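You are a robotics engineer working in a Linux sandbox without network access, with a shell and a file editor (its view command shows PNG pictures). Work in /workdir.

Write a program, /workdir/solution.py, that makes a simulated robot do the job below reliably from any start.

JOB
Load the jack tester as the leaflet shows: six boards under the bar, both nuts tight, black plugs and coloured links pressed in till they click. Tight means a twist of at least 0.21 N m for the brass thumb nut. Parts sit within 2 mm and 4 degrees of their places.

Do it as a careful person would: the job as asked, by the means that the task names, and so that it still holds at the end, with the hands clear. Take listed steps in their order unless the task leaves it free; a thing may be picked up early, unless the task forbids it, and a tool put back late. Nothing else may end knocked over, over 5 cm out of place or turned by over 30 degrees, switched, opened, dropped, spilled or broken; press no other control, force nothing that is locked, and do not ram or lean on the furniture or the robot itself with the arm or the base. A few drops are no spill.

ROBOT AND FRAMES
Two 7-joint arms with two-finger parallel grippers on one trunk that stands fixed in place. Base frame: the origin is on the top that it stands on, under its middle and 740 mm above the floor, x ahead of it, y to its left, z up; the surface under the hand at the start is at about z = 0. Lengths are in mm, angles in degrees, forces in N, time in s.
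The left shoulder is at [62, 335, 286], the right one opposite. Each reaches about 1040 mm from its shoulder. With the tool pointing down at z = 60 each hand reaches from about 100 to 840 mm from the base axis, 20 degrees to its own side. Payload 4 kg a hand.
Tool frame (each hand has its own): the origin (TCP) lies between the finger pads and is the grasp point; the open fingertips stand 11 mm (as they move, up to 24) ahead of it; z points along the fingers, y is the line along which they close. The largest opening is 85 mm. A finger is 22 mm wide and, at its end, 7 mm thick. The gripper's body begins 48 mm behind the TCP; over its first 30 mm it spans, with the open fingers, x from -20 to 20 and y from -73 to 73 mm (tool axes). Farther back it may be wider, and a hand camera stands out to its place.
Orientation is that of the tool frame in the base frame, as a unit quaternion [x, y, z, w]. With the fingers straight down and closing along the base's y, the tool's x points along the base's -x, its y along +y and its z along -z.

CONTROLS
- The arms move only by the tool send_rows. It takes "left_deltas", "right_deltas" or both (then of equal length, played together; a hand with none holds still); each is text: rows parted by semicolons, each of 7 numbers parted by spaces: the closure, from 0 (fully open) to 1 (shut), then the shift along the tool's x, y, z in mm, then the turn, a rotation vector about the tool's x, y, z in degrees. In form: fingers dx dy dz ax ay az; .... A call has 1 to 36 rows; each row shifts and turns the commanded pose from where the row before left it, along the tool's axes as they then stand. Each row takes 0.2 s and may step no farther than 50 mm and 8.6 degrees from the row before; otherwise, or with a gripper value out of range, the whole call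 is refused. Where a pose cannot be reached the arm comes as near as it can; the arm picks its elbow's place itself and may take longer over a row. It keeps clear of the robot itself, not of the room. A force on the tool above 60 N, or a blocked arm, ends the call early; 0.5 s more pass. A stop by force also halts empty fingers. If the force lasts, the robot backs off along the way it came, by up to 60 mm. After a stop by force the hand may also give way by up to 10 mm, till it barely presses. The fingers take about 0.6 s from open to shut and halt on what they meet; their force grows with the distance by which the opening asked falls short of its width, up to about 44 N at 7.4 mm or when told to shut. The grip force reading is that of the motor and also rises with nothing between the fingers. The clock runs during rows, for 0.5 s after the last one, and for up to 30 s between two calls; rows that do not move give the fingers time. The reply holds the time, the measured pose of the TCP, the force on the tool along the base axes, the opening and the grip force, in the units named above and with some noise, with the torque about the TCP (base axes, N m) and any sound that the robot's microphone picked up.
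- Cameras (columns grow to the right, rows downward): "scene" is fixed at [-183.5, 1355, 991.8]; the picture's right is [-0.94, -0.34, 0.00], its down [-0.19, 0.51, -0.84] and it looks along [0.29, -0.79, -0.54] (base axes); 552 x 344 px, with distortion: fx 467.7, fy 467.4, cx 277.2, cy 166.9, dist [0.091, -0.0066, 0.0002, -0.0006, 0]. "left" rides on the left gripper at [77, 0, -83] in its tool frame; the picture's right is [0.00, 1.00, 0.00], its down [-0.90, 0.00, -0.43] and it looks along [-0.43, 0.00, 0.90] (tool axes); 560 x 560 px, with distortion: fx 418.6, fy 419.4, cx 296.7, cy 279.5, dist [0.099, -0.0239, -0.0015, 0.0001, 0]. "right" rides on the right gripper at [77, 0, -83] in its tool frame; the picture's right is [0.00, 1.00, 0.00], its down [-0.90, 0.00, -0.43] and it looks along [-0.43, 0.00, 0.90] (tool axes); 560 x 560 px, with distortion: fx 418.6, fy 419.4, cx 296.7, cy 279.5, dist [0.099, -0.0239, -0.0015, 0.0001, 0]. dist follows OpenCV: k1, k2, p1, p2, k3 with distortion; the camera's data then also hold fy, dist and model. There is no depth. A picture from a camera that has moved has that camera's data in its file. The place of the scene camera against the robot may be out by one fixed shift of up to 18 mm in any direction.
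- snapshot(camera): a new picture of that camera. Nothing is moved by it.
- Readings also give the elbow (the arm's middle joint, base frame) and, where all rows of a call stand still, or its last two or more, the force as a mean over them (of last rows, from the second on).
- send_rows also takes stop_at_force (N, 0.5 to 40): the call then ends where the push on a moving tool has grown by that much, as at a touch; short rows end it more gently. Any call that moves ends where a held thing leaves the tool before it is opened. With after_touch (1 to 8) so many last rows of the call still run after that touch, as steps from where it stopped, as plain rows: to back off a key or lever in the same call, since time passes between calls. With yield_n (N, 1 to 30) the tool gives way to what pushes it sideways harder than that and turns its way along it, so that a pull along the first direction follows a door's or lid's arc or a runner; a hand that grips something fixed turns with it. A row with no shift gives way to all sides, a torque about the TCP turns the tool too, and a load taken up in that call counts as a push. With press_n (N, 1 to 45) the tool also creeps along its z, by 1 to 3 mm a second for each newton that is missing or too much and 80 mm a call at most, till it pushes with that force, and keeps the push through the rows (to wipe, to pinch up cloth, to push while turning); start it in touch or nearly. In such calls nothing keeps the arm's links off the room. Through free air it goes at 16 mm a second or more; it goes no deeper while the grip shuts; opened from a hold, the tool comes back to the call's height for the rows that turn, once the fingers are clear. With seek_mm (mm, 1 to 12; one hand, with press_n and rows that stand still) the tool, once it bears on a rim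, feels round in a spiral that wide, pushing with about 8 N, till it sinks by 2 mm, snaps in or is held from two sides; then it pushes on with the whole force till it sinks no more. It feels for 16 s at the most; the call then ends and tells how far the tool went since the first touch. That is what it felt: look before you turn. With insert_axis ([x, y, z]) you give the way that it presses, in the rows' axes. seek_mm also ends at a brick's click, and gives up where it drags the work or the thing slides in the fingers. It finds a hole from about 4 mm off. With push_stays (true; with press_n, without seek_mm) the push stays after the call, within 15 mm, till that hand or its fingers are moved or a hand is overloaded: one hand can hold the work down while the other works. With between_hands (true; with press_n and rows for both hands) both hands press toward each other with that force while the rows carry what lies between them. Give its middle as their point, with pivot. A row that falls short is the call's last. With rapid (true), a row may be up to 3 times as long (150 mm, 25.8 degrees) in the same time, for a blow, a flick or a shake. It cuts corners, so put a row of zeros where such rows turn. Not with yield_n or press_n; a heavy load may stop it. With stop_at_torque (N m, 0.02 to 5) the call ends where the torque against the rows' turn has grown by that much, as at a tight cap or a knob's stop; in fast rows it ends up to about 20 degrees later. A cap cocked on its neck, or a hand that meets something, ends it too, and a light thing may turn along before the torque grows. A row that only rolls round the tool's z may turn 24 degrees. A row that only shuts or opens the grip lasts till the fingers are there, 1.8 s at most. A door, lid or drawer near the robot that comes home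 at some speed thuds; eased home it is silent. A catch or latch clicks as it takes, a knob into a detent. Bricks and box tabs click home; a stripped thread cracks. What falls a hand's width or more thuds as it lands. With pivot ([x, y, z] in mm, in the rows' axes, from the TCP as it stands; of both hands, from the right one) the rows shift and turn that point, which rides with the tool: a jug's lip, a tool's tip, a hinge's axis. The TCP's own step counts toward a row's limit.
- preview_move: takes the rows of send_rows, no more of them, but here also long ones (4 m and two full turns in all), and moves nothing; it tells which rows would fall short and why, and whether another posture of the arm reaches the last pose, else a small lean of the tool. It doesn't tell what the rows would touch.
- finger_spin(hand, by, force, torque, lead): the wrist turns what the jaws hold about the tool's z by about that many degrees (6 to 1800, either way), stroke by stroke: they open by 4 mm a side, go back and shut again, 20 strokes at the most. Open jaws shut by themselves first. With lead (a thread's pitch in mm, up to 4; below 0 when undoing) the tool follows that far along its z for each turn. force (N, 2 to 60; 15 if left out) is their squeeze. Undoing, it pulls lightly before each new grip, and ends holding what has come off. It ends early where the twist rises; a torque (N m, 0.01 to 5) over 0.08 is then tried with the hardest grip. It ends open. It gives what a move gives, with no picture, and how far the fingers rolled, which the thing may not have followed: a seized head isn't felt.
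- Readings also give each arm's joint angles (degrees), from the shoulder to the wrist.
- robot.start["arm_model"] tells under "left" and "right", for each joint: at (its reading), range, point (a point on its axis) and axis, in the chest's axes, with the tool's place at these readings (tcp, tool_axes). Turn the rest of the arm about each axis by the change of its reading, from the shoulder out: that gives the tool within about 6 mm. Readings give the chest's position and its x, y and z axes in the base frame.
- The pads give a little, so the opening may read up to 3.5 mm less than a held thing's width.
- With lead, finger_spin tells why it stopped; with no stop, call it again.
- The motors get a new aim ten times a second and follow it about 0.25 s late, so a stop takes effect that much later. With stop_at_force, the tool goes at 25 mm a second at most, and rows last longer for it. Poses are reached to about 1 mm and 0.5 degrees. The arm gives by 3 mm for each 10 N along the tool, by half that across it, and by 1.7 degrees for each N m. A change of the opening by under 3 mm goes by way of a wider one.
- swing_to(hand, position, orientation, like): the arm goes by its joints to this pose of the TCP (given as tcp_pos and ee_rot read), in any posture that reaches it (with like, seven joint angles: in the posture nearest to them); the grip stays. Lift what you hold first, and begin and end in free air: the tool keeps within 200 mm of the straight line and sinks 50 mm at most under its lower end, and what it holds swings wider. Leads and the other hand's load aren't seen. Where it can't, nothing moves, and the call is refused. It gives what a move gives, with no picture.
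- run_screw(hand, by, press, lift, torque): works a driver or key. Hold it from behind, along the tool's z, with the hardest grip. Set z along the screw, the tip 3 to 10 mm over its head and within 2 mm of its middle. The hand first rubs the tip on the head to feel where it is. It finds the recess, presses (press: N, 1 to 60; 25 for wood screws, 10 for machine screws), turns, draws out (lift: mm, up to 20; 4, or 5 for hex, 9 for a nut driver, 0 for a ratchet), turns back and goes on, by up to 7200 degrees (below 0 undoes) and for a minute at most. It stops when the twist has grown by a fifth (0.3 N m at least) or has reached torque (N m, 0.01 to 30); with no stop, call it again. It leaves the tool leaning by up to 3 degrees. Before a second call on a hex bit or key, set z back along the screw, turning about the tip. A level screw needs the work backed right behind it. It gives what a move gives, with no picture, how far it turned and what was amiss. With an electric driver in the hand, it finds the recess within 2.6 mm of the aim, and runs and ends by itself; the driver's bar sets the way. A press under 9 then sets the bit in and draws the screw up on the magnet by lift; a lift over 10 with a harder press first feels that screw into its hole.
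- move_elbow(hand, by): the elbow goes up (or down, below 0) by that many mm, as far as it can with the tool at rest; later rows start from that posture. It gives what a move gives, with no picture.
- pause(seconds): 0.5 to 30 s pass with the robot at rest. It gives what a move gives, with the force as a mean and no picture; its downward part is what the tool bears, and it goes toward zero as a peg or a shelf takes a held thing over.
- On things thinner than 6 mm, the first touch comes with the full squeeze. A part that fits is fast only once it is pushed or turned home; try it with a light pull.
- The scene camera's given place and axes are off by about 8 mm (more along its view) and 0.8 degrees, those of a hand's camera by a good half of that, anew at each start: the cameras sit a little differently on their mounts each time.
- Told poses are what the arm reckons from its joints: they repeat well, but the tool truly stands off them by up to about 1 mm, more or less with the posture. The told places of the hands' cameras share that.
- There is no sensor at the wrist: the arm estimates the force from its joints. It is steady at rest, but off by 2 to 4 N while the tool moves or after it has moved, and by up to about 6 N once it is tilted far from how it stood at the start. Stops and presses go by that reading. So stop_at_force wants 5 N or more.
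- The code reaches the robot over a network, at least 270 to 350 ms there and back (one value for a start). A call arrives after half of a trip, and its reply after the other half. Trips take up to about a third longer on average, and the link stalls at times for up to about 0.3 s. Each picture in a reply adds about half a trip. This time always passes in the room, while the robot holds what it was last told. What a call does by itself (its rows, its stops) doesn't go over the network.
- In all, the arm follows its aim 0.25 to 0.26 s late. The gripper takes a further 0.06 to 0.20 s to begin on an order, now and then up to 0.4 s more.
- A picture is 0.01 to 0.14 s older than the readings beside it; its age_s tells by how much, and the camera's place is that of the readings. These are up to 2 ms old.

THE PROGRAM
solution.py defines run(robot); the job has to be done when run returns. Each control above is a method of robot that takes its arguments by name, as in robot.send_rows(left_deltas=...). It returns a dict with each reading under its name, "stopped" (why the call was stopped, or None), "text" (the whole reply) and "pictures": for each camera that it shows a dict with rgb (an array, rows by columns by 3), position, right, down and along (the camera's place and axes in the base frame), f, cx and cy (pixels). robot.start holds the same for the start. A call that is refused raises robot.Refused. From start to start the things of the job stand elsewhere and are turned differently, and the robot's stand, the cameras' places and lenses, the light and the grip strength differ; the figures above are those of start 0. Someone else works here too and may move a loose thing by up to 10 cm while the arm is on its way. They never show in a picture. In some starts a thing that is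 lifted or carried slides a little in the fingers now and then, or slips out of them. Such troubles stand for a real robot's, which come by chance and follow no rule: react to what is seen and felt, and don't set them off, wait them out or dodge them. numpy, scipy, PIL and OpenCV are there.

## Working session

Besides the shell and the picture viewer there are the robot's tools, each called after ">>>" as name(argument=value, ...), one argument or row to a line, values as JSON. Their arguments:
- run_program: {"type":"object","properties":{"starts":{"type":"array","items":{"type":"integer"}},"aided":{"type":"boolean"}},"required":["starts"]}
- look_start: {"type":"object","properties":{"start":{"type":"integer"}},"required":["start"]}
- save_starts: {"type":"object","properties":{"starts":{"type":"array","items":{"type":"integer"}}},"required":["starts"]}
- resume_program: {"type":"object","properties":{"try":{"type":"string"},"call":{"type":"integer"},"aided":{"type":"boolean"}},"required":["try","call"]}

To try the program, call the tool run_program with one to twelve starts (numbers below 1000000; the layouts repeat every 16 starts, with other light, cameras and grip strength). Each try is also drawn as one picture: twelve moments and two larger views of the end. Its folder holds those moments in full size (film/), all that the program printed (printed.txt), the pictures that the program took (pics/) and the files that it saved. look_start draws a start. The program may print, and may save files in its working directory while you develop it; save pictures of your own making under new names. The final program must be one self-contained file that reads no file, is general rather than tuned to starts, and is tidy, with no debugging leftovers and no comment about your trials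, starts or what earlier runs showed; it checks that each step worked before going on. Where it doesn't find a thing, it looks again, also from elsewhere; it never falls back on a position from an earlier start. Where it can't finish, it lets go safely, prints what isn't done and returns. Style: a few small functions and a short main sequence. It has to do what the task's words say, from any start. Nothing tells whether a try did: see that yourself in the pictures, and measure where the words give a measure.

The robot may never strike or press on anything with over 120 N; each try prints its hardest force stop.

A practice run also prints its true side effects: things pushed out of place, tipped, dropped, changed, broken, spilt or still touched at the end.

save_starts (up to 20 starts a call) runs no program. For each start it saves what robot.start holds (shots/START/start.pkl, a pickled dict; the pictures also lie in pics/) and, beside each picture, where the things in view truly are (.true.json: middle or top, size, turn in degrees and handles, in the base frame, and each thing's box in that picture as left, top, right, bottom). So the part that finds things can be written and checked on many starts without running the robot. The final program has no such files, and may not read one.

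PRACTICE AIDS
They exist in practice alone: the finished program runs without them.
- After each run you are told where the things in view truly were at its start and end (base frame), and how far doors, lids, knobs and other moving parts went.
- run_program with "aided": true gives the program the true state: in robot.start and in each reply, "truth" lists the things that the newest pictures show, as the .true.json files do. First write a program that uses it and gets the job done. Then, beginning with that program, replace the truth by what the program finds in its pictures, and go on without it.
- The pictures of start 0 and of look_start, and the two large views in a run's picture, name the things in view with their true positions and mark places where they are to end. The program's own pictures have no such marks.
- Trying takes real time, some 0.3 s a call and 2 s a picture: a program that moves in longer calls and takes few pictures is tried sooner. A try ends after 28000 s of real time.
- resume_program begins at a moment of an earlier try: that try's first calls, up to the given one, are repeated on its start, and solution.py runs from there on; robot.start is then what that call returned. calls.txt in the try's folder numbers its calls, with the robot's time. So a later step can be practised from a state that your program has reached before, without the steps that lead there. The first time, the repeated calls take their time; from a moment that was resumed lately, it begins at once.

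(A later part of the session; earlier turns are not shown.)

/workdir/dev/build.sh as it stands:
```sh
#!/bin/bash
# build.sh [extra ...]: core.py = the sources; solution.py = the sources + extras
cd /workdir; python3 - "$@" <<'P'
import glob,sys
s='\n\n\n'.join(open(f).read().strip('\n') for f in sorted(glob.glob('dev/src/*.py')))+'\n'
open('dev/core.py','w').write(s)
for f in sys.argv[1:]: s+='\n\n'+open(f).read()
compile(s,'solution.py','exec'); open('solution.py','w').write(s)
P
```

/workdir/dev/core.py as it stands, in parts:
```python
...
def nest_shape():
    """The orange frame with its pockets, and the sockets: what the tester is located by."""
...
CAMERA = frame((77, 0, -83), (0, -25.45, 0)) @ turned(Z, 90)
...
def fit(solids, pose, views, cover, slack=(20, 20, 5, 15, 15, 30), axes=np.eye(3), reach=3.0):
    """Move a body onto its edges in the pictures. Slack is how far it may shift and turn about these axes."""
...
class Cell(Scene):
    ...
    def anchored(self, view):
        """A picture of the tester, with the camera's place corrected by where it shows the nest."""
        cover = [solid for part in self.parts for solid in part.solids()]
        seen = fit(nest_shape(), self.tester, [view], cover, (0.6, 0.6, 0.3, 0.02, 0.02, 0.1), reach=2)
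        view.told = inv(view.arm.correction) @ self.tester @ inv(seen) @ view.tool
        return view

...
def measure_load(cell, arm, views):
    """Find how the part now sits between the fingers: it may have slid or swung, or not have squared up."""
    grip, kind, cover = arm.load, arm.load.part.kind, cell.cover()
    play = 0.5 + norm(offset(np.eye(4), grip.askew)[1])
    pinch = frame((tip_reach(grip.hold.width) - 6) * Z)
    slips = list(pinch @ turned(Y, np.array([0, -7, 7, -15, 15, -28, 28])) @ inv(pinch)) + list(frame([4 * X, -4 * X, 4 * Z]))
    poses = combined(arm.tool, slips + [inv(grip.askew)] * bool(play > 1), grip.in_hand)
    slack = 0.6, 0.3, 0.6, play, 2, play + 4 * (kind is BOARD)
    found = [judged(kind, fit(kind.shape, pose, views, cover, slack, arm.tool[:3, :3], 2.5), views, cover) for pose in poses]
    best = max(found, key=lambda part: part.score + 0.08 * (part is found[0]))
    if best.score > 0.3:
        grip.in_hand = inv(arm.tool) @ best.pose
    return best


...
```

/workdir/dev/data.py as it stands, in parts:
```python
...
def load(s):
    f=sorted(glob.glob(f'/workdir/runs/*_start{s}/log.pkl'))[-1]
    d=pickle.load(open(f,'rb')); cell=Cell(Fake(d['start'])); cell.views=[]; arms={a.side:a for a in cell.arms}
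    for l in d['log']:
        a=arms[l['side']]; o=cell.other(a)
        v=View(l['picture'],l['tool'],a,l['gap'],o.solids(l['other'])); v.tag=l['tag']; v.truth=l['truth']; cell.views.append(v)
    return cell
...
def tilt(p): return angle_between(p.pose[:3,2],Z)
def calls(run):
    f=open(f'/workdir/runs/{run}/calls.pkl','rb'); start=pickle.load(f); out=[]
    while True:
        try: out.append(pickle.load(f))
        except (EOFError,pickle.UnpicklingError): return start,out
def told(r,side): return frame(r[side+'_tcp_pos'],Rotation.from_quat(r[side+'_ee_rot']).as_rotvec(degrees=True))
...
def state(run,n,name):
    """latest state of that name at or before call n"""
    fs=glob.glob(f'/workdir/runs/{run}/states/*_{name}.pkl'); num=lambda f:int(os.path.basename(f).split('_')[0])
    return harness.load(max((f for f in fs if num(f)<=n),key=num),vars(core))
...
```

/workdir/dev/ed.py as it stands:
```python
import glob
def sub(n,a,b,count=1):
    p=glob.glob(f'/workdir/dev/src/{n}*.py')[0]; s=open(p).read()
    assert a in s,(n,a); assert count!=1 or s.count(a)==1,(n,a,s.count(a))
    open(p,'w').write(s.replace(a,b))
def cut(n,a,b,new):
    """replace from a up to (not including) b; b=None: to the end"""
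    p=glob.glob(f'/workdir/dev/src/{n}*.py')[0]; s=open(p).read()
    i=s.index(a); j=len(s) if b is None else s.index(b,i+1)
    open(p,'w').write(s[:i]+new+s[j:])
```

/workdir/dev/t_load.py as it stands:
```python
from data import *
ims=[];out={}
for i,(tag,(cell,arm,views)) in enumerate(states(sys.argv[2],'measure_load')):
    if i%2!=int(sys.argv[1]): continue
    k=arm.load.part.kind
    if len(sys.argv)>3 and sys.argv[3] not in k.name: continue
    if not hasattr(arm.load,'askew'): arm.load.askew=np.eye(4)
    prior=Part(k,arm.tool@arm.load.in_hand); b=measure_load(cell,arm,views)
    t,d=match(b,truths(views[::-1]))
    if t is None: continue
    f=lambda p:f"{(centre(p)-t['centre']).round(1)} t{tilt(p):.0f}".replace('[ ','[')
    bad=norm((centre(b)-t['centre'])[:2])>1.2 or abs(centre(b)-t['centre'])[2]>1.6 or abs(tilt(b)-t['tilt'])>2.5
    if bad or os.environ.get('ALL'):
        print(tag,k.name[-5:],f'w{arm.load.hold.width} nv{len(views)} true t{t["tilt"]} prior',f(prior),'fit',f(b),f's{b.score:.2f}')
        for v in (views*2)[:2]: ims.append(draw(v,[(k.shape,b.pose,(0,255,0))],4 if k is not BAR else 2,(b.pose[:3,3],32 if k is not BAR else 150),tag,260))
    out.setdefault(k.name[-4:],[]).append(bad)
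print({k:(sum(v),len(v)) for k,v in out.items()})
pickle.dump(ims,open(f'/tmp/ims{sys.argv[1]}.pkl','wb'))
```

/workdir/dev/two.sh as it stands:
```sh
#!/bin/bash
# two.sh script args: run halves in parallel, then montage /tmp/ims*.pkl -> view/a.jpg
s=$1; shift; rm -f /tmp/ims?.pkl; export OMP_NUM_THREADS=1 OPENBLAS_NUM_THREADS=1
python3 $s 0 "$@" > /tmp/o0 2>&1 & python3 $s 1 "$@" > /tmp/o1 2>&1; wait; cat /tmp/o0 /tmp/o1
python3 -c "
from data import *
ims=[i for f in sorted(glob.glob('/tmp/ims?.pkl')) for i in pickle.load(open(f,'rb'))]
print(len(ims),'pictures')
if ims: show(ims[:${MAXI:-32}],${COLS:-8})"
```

View /workdir/view/a.jpg

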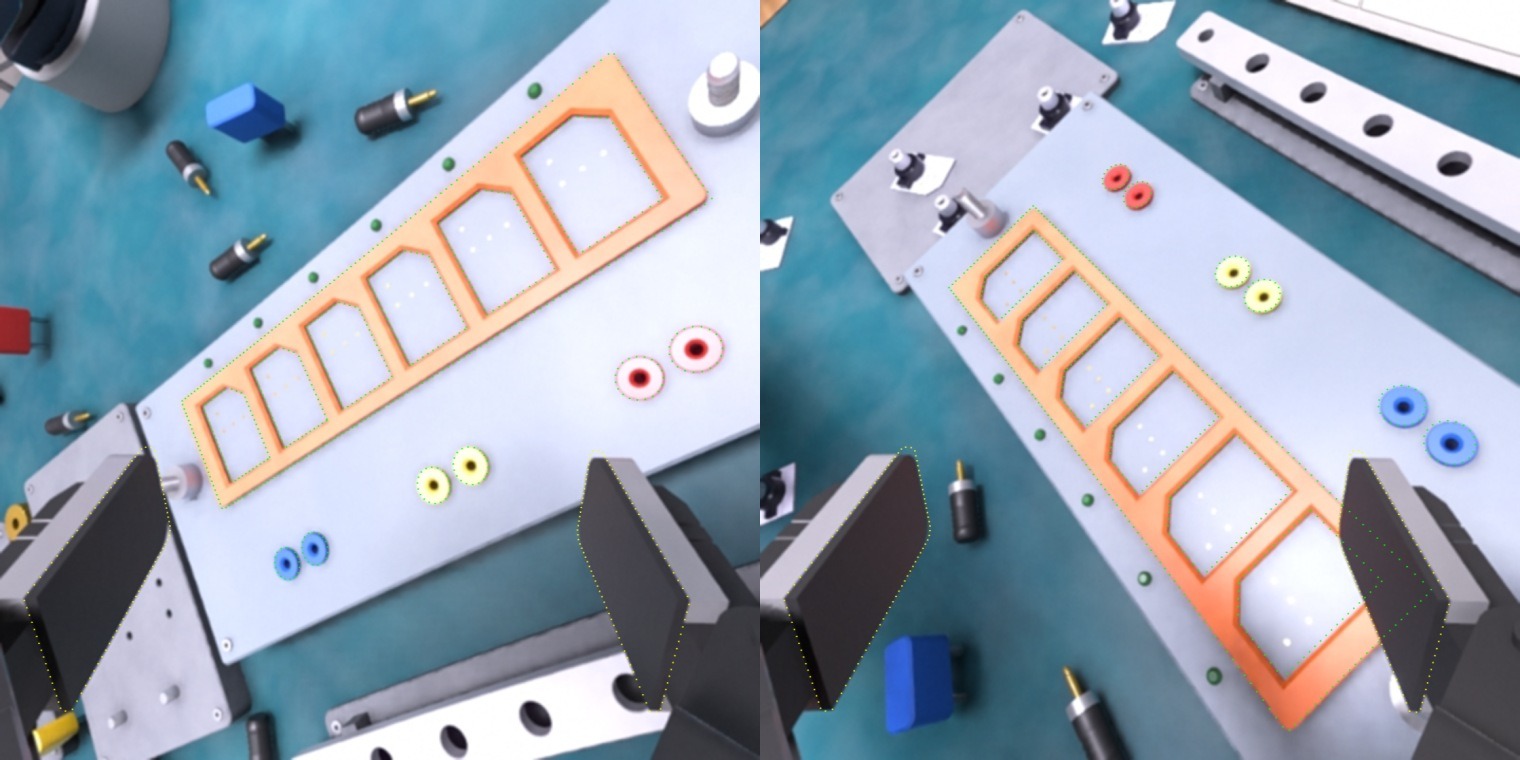

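```bash
cd /workdir/dev; cat > /tmp/t4.py <<'E'
import sys; sys.path.insert(0,'/workdir/dev')
from data import *
for s in (127,123,124,139):
    start,cs=calls(f'023_start{s}'); R=dict(start); D={'left':[],'right':[]}
    for n,c in enumerate(cs):
        name,kw,r=c[:3] if isinstance(c[0],str) else c[1:4]
        if name=='snapshot':
            side=kw['camera']; p=r['pictures'][side]; T=told(R,side)
            axes=np.array([p['right'],p['down'],p['along']]).T; Rt=axes@CAMERA[:3,:3].T
            D[side].append(np.r_[n,np.array(p['position'])-Rt@CAMERA[:3,3]-T[:3,3],norm(Rotation.from_matrix(Rt@T[:3,:3].T).as_rotvec(degrees=True))])
        else: R.update(r)
    for side,d in D.items():
        d=np.array(d); m=np.median(d[:,1:4],0); e=norm(d[:,1:4]-m,axis=1)
        print(s,side,m,np.percentile(e,(50,90,99)).round(2),'first',e[:5].round(2),'rot',np.percentile(d[:,4],(50,90,99)).round(2), e[np.abs(d[:,0]-755)<12].round(2))
E
python3 /tmp/t4.py
```

```text
Traceback (most recent call last):
  File "/tmp/t4.py", line 8, in <module>
    side=kw['camera']; p=r['pictures'][side]; T=told(R,side)
                         ~^^^^^^^^^^^^
KeyError: 'pictures'
```

```bash
cd /workdir/dev; grep -n "pickle.dump" -B6 -A2 harness.py | head -70; ls ../runs/023_start127/pics | head -8; cat ../runs/023_start127/pics/$(ls ../runs/023_start127/pics | grep json | sed -n 5p) | head -c 700
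```

```text
29-def load(f,G,robot=None):
30-    lazy(G); u=U(open(f,'rb')); u.G=G; u.robot=robot; return u.load()
31-class Logged:
32-    def __init__(s,robot):
33-        s._r=robot; s.start=robot.start; s.Refused=robot.Refused; s._f=open('trace.txt','w'); s._n=0; s._t=time.time(); s._p=open('calls.pkl','wb'); s.last=None; s.truth=None
34-        if 'arm_model' not in s.start: s.start=dict(s.start,arm_model=pickle.load(open('/workdir/shots/0/start.pkl','rb'))['arm_model'])
35:        pickle.dump({k:v for k,v in s.start.items() if k!='pictures'},s._p)
36-    def note(s,*a): print('      #',*a,file=s._f,flush=True)
37-    def __getattr__(s,name):
38-        if name.startswith('__'): raise AttributeError(name)
39-        def f(**k):
40-            if os.path.exists('/workdir/STOP') or time.time()-s._t>LIMIT: raise KeyboardInterrupt
41-            s._n+=1; t=time.time()
42-            try: r=getattr(s._r,name)(**k)
43-            except s.Refused as e:
44:                s._n-=1; print(name,'REFUSED',e,file=s._f,flush=True); pickle.dump((name,k,str(e)),s._p); raise
45-            side=k.get('hand') or k.get('camera') or ('left' if 'left_deltas' in k else 'right')
46-            o={a:b for a,b in k.items() if a not in('hand','camera','left_deltas','right_deltas','like','position','orientation')}
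--
49-            if 'time' in r:
50-                ex=[l for l in r['text'].split('\n') if not l.startswith(('time','left_','right_','chest','truth')) and 'joints allow' not in l]
51-                line+=f" {o or ''} t={r['time']} p={r[side+'_tcp_pos']} F={r[side+'_force']} gap={r[side+'_finger_gap']}/{r[side+'_grasp_force']} q={[round(v) for v in r[side+'_joint angles']]} {' | '.join(ex)}"
52-            print(line.replace(', ',','),file=s._f,flush=True)
53-            if name=='snapshot':
54-                s.last=os.path.abspath(f'raw/{s._n}.npy'); np.save(s.last,r['pictures'][side]['rgb']); s.truth=r.get('truth')
55:            pickle.dump((name,k,{a:b for a,b in r.items() if a!='pictures'}),s._p); s._p.flush()
56-            return r
57-        return f
000_left.json
000_left.png
000_right.json
000_right.png
000_scene.json
000_scene.png
002_right.json
002_right.png
{"position": [366.5, 198.7, 252.2], "right": [0.4355, 0.7496, -0.4983], "down": [0.8654, -0.5011, 0.0027], "along": [-0.2477, -0.4324, -0.867], "f": 418.6, "cx": 296.7, "cy": 279.5, "fy": 419.4, "dist": [0.099, -0.0239, -0.0015, 0.0001, 0], "model": "radial", "age_s": 0.094}
```

```bash
cd /workdir/dev; cat > /tmp/t4.py <<'E'
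import sys,json; sys.path.insert(0,'/workdir/dev')
from data import *
for s in (127,123,124,139):
    start,cs=calls(f'023_start{s}'); R=dict(start); D={'left':[],'right':[]}
    J={side:iter(sorted(glob.glob(f'../runs/023_start{s}/pics/*_{side}.json'),key=lambda f:int(os.path.basename(f).split('_')[0]))[1:]) for side in D}
    n=0
    for name,kw,r in cs:
        if isinstance(r,str): continue
        n+=1
        if name=='snapshot':
            side=kw['camera']; f=next(J[side],None)
            if not f: continue
            p=json.load(open(f)); T=told(R,side)
            axes=np.array([p['right'],p['down'],p['along']]).T; Rt=axes@CAMERA[:3,:3].T
            D[side].append(np.r_[n,np.array(p['position'])-Rt@CAMERA[:3,3]-T[:3,3],norm(Rotation.from_matrix(Rt@T[:3,:3].T).as_rotvec(degrees=True))])
        else: R.update(r)
    for side,d in D.items():
        d=np.array(d); m=np.median(d[:,1:4],0); e=norm(d[:,1:4]-m,axis=1)
        print(s,side,m,np.percentile(e,(50,90,99)).round(2),'first',e[:5].round(2),'rot',np.percentile(d[:,4],(50,90,99)).round(2), e[np.abs(d[:,0]-755)<12].round(2))
E
python3 /tmp/t4.py; awk '$1<=16 && $1 ~ /^[0-9]+$/' ../runs/023_start127/trace.txt | cut -c1-170
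```

```text
127 left [-0.48 -0.32 -0.57] [0.32 0.49 0.82] first [0.29 0.49 0.32 0.4  1.16] rot [0.11 0.2  0.25] [0.18 0.23]
127 right [ 0.82 -0.28  0.51] [0.4  0.57 0.75] first [0.59 0.62 0.72 0.35 0.29] rot [0.12 0.18 0.2 ] [0.63 0.11]
123 left [ 0.63  0.64 -0.68] [0.4  0.58 0.81] first [0.17 0.36 0.11 0.58 0.48] rot [0.15 0.2  0.3 ] [0.27 0.56]
123 right [-1.07  0.28  0.68] [0.33 0.7  1.08] first [0.37 0.24 0.52 0.14 0.3 ] rot [0.13 0.2  0.23] [0.62]
124 left [ 0.41  0.65 -0.78] [0.38 0.64 0.96] first [0.47 0.64 0.37 0.34 0.72] rot [0.12 0.18 0.33] [0.15 0.61]
124 right [-1.32 -0.28  0.64] [0.4  0.7  1.24] first [0.44 0.94 0.31 0.65 0.72] rot [0.14 0.22 0.45] [0.46 0.55 0.24 0.91 0.88 0.42]
139 left [-0.28  0.42 -0.49] [0.41 0.61 0.97] first [0.55 0.21 0.4  0.41 1.17] rot [0.16 0.26 0.33] [0.46 0.14 0.39]
139 right [-0.5  -1.03  0.54] [0.35 0.59 0.93] first [0.35 0.28 0.69 0.19 0.4 ] rot [0.16 0.22 0.48] []
1 [0+0.8] swing r  t=1.9 p=[267.8,99.6,394.2] F=[2.0,-1.0,-0.9] gap=85.0/0.1 q=[51,22,-4,65,-16,93,144] 
2 [1+2.0] snaps r
3 [3+2.4] swing r  t=6.5 p=[440.4,-371.8,349.3] F=[1.5,1.7,0.1] gap=85.0/0.0 q=[-13,10,0,88,-9,82,144] 
4 [6+2.1] swing r  t=10.2 p=[108.8,-601.1,294.1] F=[1.6,0.7,0.2] gap=85.0/0.0 q=[-72,-3,7,112,0,71,143] 
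5 [8+1.5] swing l  t=13.0 p=[369.4,135.1,159.3] F=[0.0,0.5,0.6] gap=85.0/0.2 q=[17,40,2,90,-20,84,-150] 
6 [9+2.0] snaps l
7 [11+1.7] swing l  t=17.2 p=[282.9,8.9,147.0] F=[-0.6,-0.6,-0.4] gap=85.0/0.1 q=[77,51,0,82,27,92,-126] 
8 [13+1.3] snaps l
9 [14+1.7] swing l  t=21.4 p=[393.0,71.2,148.3] F=[-0.9,0.6,0.5] gap=85.0/0.0 q=[36,51,0,68,-2,96,-72] 
10 [16+3.1] snaps l
11 [19+1.4] send_ l n=4  t=23.7 p=[392.9,71.1,193.6] F=[-0.4,-0.3,-0.1] gap=85.0/0.0 q=[36,48,0,65,-3,102,-73] 
12 [21+2.2] swing l  t=27.3 p=[395.9,458.4,267.5] F=[-0.2,-0.8,-0.9] gap=85.0/0.0 q=[-22,22,0,89,-1,87,-73] 
13 [23+2.5] swing l  t=30.8 p=[108.7,601.2,294.3] F=[0.0,-0.3,-1.2] gap=85.0/0.0 q=[-70,-3,10,112,0,71,-73] 
14 [25+1.5] swing r  t=33.7 p=[399.7,-368.8,213.0] F=[-0.7,-0.6,0.4] gap=85.0/0.1 q=[-29,20,2,110,-30,68,146] 
15 [27+1.8] swing r  t=36.6 p=[352.4,12.7,141.9] F=[0.9,-1.1,-0.8] gap=85.0/0.0 q=[14,43,-3,109,-60,64,149] 
16 [29+1.0] snaps r
```

```bash
cd /workdir/dev; ./two.sh t_load.py 023 | cut -c1-200; python3 - <<'E'
from ed import *
sub('60','''        seen = fit(nest_shape(), self.tester, [view], cover, (0.6, 0.6, 0.3, 0.02, 0.02, 0.1), reach=2)
''','''        play = np.clip(norm(view.eye - self.tester[:3, 3]) / 230, 1, 1.6) ** 2
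        seen = fit(nest_shape(), self.tester, [view], cover, (0.6 * play, 0.6 * play, 0.3, 0.02, 0.02, 0.1 * play), reach=2 * play)
''')
E
./build.sh; sed -e 's/    prior=Part/    views=[cell.anchored(v) for v in views]; prior=Part/' t_load.py > t_load2.py; ./two.sh t_load2.py 023 | cut -c1-200; python3 - <<'E'
from data import *
cell,arm,views=state('023_start127',749,'measure_load'); b=measure_load(cell,arm,[cell.anchored(v) for v in views]); print(tilt(b),b.score)
E
cat t_seat.py
```

```text
104:492 plug w13 nv2 true t0 prior [-0.3  0.1  0.5] t0 fit [0.9 -0.   0.2] t4 s0.65
105:292 bar w26 nv2 true t1 prior [-0.4  1.3  0. ] t0 fit [-0.4  1.2  0. ] t1 s0.76
105:476 plug w13 nv2 true t2 prior [0.4 -0.6  2. ] t0 fit [0.2 -0.3  2. ] t1 s0.44
123:455 plug w13 nv2 true t2 prior [-1.6 -0.6  3.1] t0 fit [-1.2 -0.5 -1. ] t0 s0.73
124:177 board w11 nv2 true t1 prior [-1.1  1.1  1.1] t0 fit [-1.   0.8  0.7] t0 s0.55
124:338 nut w28 nv2 true t0 prior [-1.4  0.   0.4] t0 fit [-1.3  0.2  0. ] t0 s0.74
126:433 plug w13 nv2 true t4 prior [-3.7  1.8  1.1] t0 fit [-0.3 -0.6  0.5] t1 s0.54
139:392 nut w28 nv2 true t172 prior [1.1  0.5 -3.8] t0 fit [1.   0.5 -3.7] t0 s0.47
139:437 nut w28 nv2 true t174 prior [0.6  0.1 -4.1] t0 fit [0.6  0.2 -4. ] t0 s0.49
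139:463 nut w28 nv2 true t174 prior [-0.2  0.4 -3.3] t0 fit [-0.2  0.4 -3.3] t0 s0.53
139:784 plug w13 nv2 true t0 prior [0.1 -1.8 -0.1] t0 fit [-0.1 -1.5  0.3] t0 s0.67
{'oard': (np.int64(1), 36), 'bar': (np.int64(1), 7), 'nut': (np.int64(4), 15), 'plug': (np.int64(5), 36), 'link': (np.int64(0), 7)}
106:406 plug w13 nv2 true t0 prior [0.3 0.2 1.8] t0 fit [0.1 0.1 1.6] t0 s0.56
123:399 nut w28 nv2 true t1 prior [-0.6  1.4 -0.1] t0 fit [-0.4  1.5 -0. ] t0 s0.70
124:151 board w11 nv2 true t1 prior [-0.9  1.2  0.8] t0 fit [-1.   1.1  0.1] t0 s0.60
124:301 bar w26 nv2 true t1 prior [0.3 1.2 1.3] t0 fit [0.2  0.  -1.7] t0 s0.61
139:378 nut w28 nv2 true t172 prior [1.1 -0.1 -3.7] t0 fit [1.  -0.1 -3.6] t0 s0.49
139:406 nut w28 nv2 true t173 prior [0.5  0.1 -4. ] t0 fit [0.5  0.1 -3.9] t0 s0.51
139:449 nut w28 nv2 true t174 prior [0.3  0.3 -3.5] t0 fit [0.2  0.2 -3.5] t0 s0.52
{'oard': (np.int64(1), 36), 'nut': (np.int64(4), 15), 'plug': (np.int64(1), 36), 'link': (np.int64(0), 7), 'bar': (np.int64(1), 6)}
36 pictures
104:492 plug w13 nv2 true t0 prior [-0.3  0.1  0.5] t0 fit [0.9 0.  0.2] t4 s0.66
105:292 bar w26 nv2 true t1 prior [-0.4  1.3  0. ] t0 fit [-0.4  1.1 -0. ] t1 s0.77
105:476 plug w13 nv2 true t2 prior [0.4 -0.6  2. ] t0 fit [0.2 -0.2  2. ] t1 s0.44
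123:455 plug w13 nv2 true t2 prior [-1.6 -0.6  3.1] t0 fit [-1.2 -0.5 -1.1] t0 s0.72
124:177 board w11 nv2 true t1 prior [-1.1  1.1  1.1] t0 fit [-1.   0.8  0.7] t0 s0.55
124:338 nut w28 nv2 true t0 prior [-1.4  0.   0.4] t0 fit [-1.3  0.5 -0.1] t0 s0.76
126:433 plug w13 nv2 true t4 prior [-3.7  1.8  1.1] t0 fit [-0.3 -0.6  0.5] t1 s0.50
139:392 nut w28 nv2 true t172 prior [1.1  0.5 -3.8] t0 fit [1.   0.5 -3.7] t0 s0.46
139:437 nut w28 nv2 true t174 prior [0.6  0.1 -4.1] t0 fit [0.5  0.  -4.1] t0 s0.51
139:463 nut w28 nv2 true t174 prior [-0.2  0.4 -3.3] t0 fit [-0.2  0.3 -3.4] t0 s0.52
139:784 plug w13 nv2 true t0 prior [0.1 -1.8 -0.1] t0 fit [-0.1 -1.5  0.3] t0 s0.66
{'oard': (np.int64(1), 36), 'bar': (np.int64(1), 7), 'nut': (np.int64(4), 15), 'plug': (np.int64(5), 36), 'link': (np.int64(0), 7)}
106:406 plug w13 nv2 true t0 prior [0.3 0.2 1.8] t0 fit [0.1 0.1 1.6] t0 s0.56
123:399 nut w28 nv2 true t1 prior [-0.6  1.4 -0.1] t0 fit [-0.5  1.4 -0.2] t0 s0.63
124:151 board w11 nv2 true t1 prior [-0.9  1.2  0.8] t0 fit [-1.   1.1  0.1] t0 s0.58
139:378 nut w28 nv2 true t172 prior [1.1 -0.1 -3.7] t0 fit [1.  -0.1 -3.6] t0 s0.49
139:406 nut w28 nv2 true t173 prior [0.5  0.1 -4. ] t0 fit [0.5  0.1 -4. ] t0 s0.46
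139:449 nut w28 nv2 true t174 prior [0.3  0.3 -3.5] t0 fit [0.2  0.1 -3.5] t0 s0.53
139:733 plug w13 nv1 true t1 prior [0.3 1.1 1.5] t0 fit [-0.4  2.9  3.5] t14 s0.52
{'oard': (np.int64(1), 36), 'nut': (np.int64(4), 15), 'plug': (np.int64(2), 36), 'link': (np.int64(0), 7), 'bar': (np.int64(0), 6)}
36 pictures
0.4191841950696871 0.7434665289722772
"""scores and misfits of all is_seated checks"""
from data import *
R={}
for i,(tag,(cell,seat,part,views)) in enumerate(states(sys.argv[2],'is_seated')):
    if i%2!=int(sys.argv[1]): continue
    cover, views = cell.cover(part), [cell.anchored(view) for view in views]
    found = judged(part.kind, fit(part.kind.shape, part.pose, views, cover, (2, 2, 2, 3, 3, 5)), views, cover)
    R.setdefault(part.kind.name.split()[-1],[]).append((tag,found.score,*seat.misfit(found.pose)))
for k,r in R.items():
    a=np.array([x[1:] for x in r]); print(k,len(a),'score',np.percentile(a[:,0],[0,5,50]),'misfit50',np.median(a[:,1:],0),'95',np.percentile(a[:,1:],95,0),[(x[0],np.round(x[1:],1).tolist()) for x in r if x[1]<=.4 or (np.array(x[2:])>=(1.5,1.9,4)).any()])
```

```bash
cd /workdir/dev; python3 - <<'E'
from ed import *
sub('65','''part.score + 0.08 * (part is found[0])''','''part.score + 0.16 / len(views) * (part is found[0])''')
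E
./build.sh; ./two.sh t_load2.py 023 | cut -c1-200 | grep -v "^139:.* nut"; ./two.sh t_seat.py 023 | cut -c1-260; python3 lint.py; cmp core.py ../solution.py && echo same
```

```text
104:492 plug w13 nv2 true t0 prior [-0.3  0.1  0.5] t0 fit [0.9 0.  0.2] t4 s0.66
105:292 bar w26 nv2 true t1 prior [-0.4  1.3  0. ] t0 fit [-0.4  1.1 -0. ] t1 s0.77
105:476 plug w13 nv2 true t2 prior [0.4 -0.6  2. ] t0 fit [0.2 -0.2  2. ] t1 s0.44
123:455 plug w13 nv2 true t2 prior [-1.6 -0.6  3.1] t0 fit [-1.2 -0.5 -1.1] t0 s0.72
124:177 board w11 nv2 true t1 prior [-1.1  1.1  1.1] t0 fit [-1.   0.8  0.7] t0 s0.55
124:338 nut w28 nv2 true t0 prior [-1.4  0.   0.4] t0 fit [-1.3  0.5 -0.1] t0 s0.76
126:433 plug w13 nv2 true t4 prior [-3.7  1.8  1.1] t0 fit [-0.3 -0.6  0.5] t1 s0.50
139:784 plug w13 nv2 true t0 prior [0.1 -1.8 -0.1] t0 fit [-0.1 -1.5  0.3] t0 s0.66
{'oard': (np.int64(1), 36), 'bar': (np.int64(1), 7), 'nut': (np.int64(4), 15), 'plug': (np.int64(5), 36), 'link': (np.int64(0), 7)}
106:406 plug w13 nv2 true t0 prior [0.3 0.2 1.8] t0 fit [0.1 0.1 1.6] t0 s0.56
123:399 nut w28 nv2 true t1 prior [-0.6  1.4 -0.1] t0 fit [-0.5  1.4 -0.2] t0 s0.63
124:151 board w11 nv2 true t1 prior [-0.9  1.2  0.8] t0 fit [-1.   1.1  0.1] t0 s0.58
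{'oard': (np.int64(1), 36), 'nut': (np.int64(4), 15), 'plug': (np.int64(1), 36), 'link': (np.int64(0), 7), 'bar': (np.int64(0), 6)}
34 pictures
board 42 score [0.46 0.59 0.71] misfit50 [0.33 0.2  0.71] 95 [0.49 0.48 1.25] []
bar 12 score [0.62 0.62 0.68] misfit50 [0.58 0.13 0.35] 95 [0.83 0.28 0.82] []
nut 18 score [0.63 0.65 0.8 ] misfit50 [0.16 0.18 0.26] 95 [0.36 0.5  1.18] []
plug 42 score [0.73 0.78 0.9 ] misfit50 [0.4  0.48 0.58] 95 [0.76 0.62 1.02] []
link 24 score [0.63 0.71 0.83] misfit50 [0.35 0.32 0.81] 95 [0.6  0.99 1.77] []
board 42 score [0.49 0.63 0.69] misfit50 [0.34 0.14 0.63] 95 [0.54 0.39 1.05] []
bar 12 score [0.61 0.62 0.66] misfit50 [0.54 0.11 0.21] 95 [0.92 0.26 0.46] []
nut 18 score [0.7  0.71 0.87] misfit50 [0.2  0.23 0.38] 95 [0.51 0.6  1.13] []
plug 42 score [0.67 0.76 0.91] misfit50 [0.37 0.47 0.47] 95 [0.73 0.68 0.8 ] []
link 24 score [0.55 0.71 0.83] misfit50 [0.42 0.28 0.56] 95 [0.8  0.89 1.54] []
0 pictures
undefined set()
209 [(32, 'route'), (28, 'free_grips'), (26, 'look'), (26, 'layings'), (22, 'holds_of'), (21, 'shoves')] maxline 137 lines 2038
same
```

```bash
cd /workdir; cp -r dev/src keep/src_024; cp solution.py keep/solution_024.py; ls STOP 2>/dev/null; df -h /workdir | tail -1
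```

```text
/dev/vda        252G   22G   60G  28% /
```

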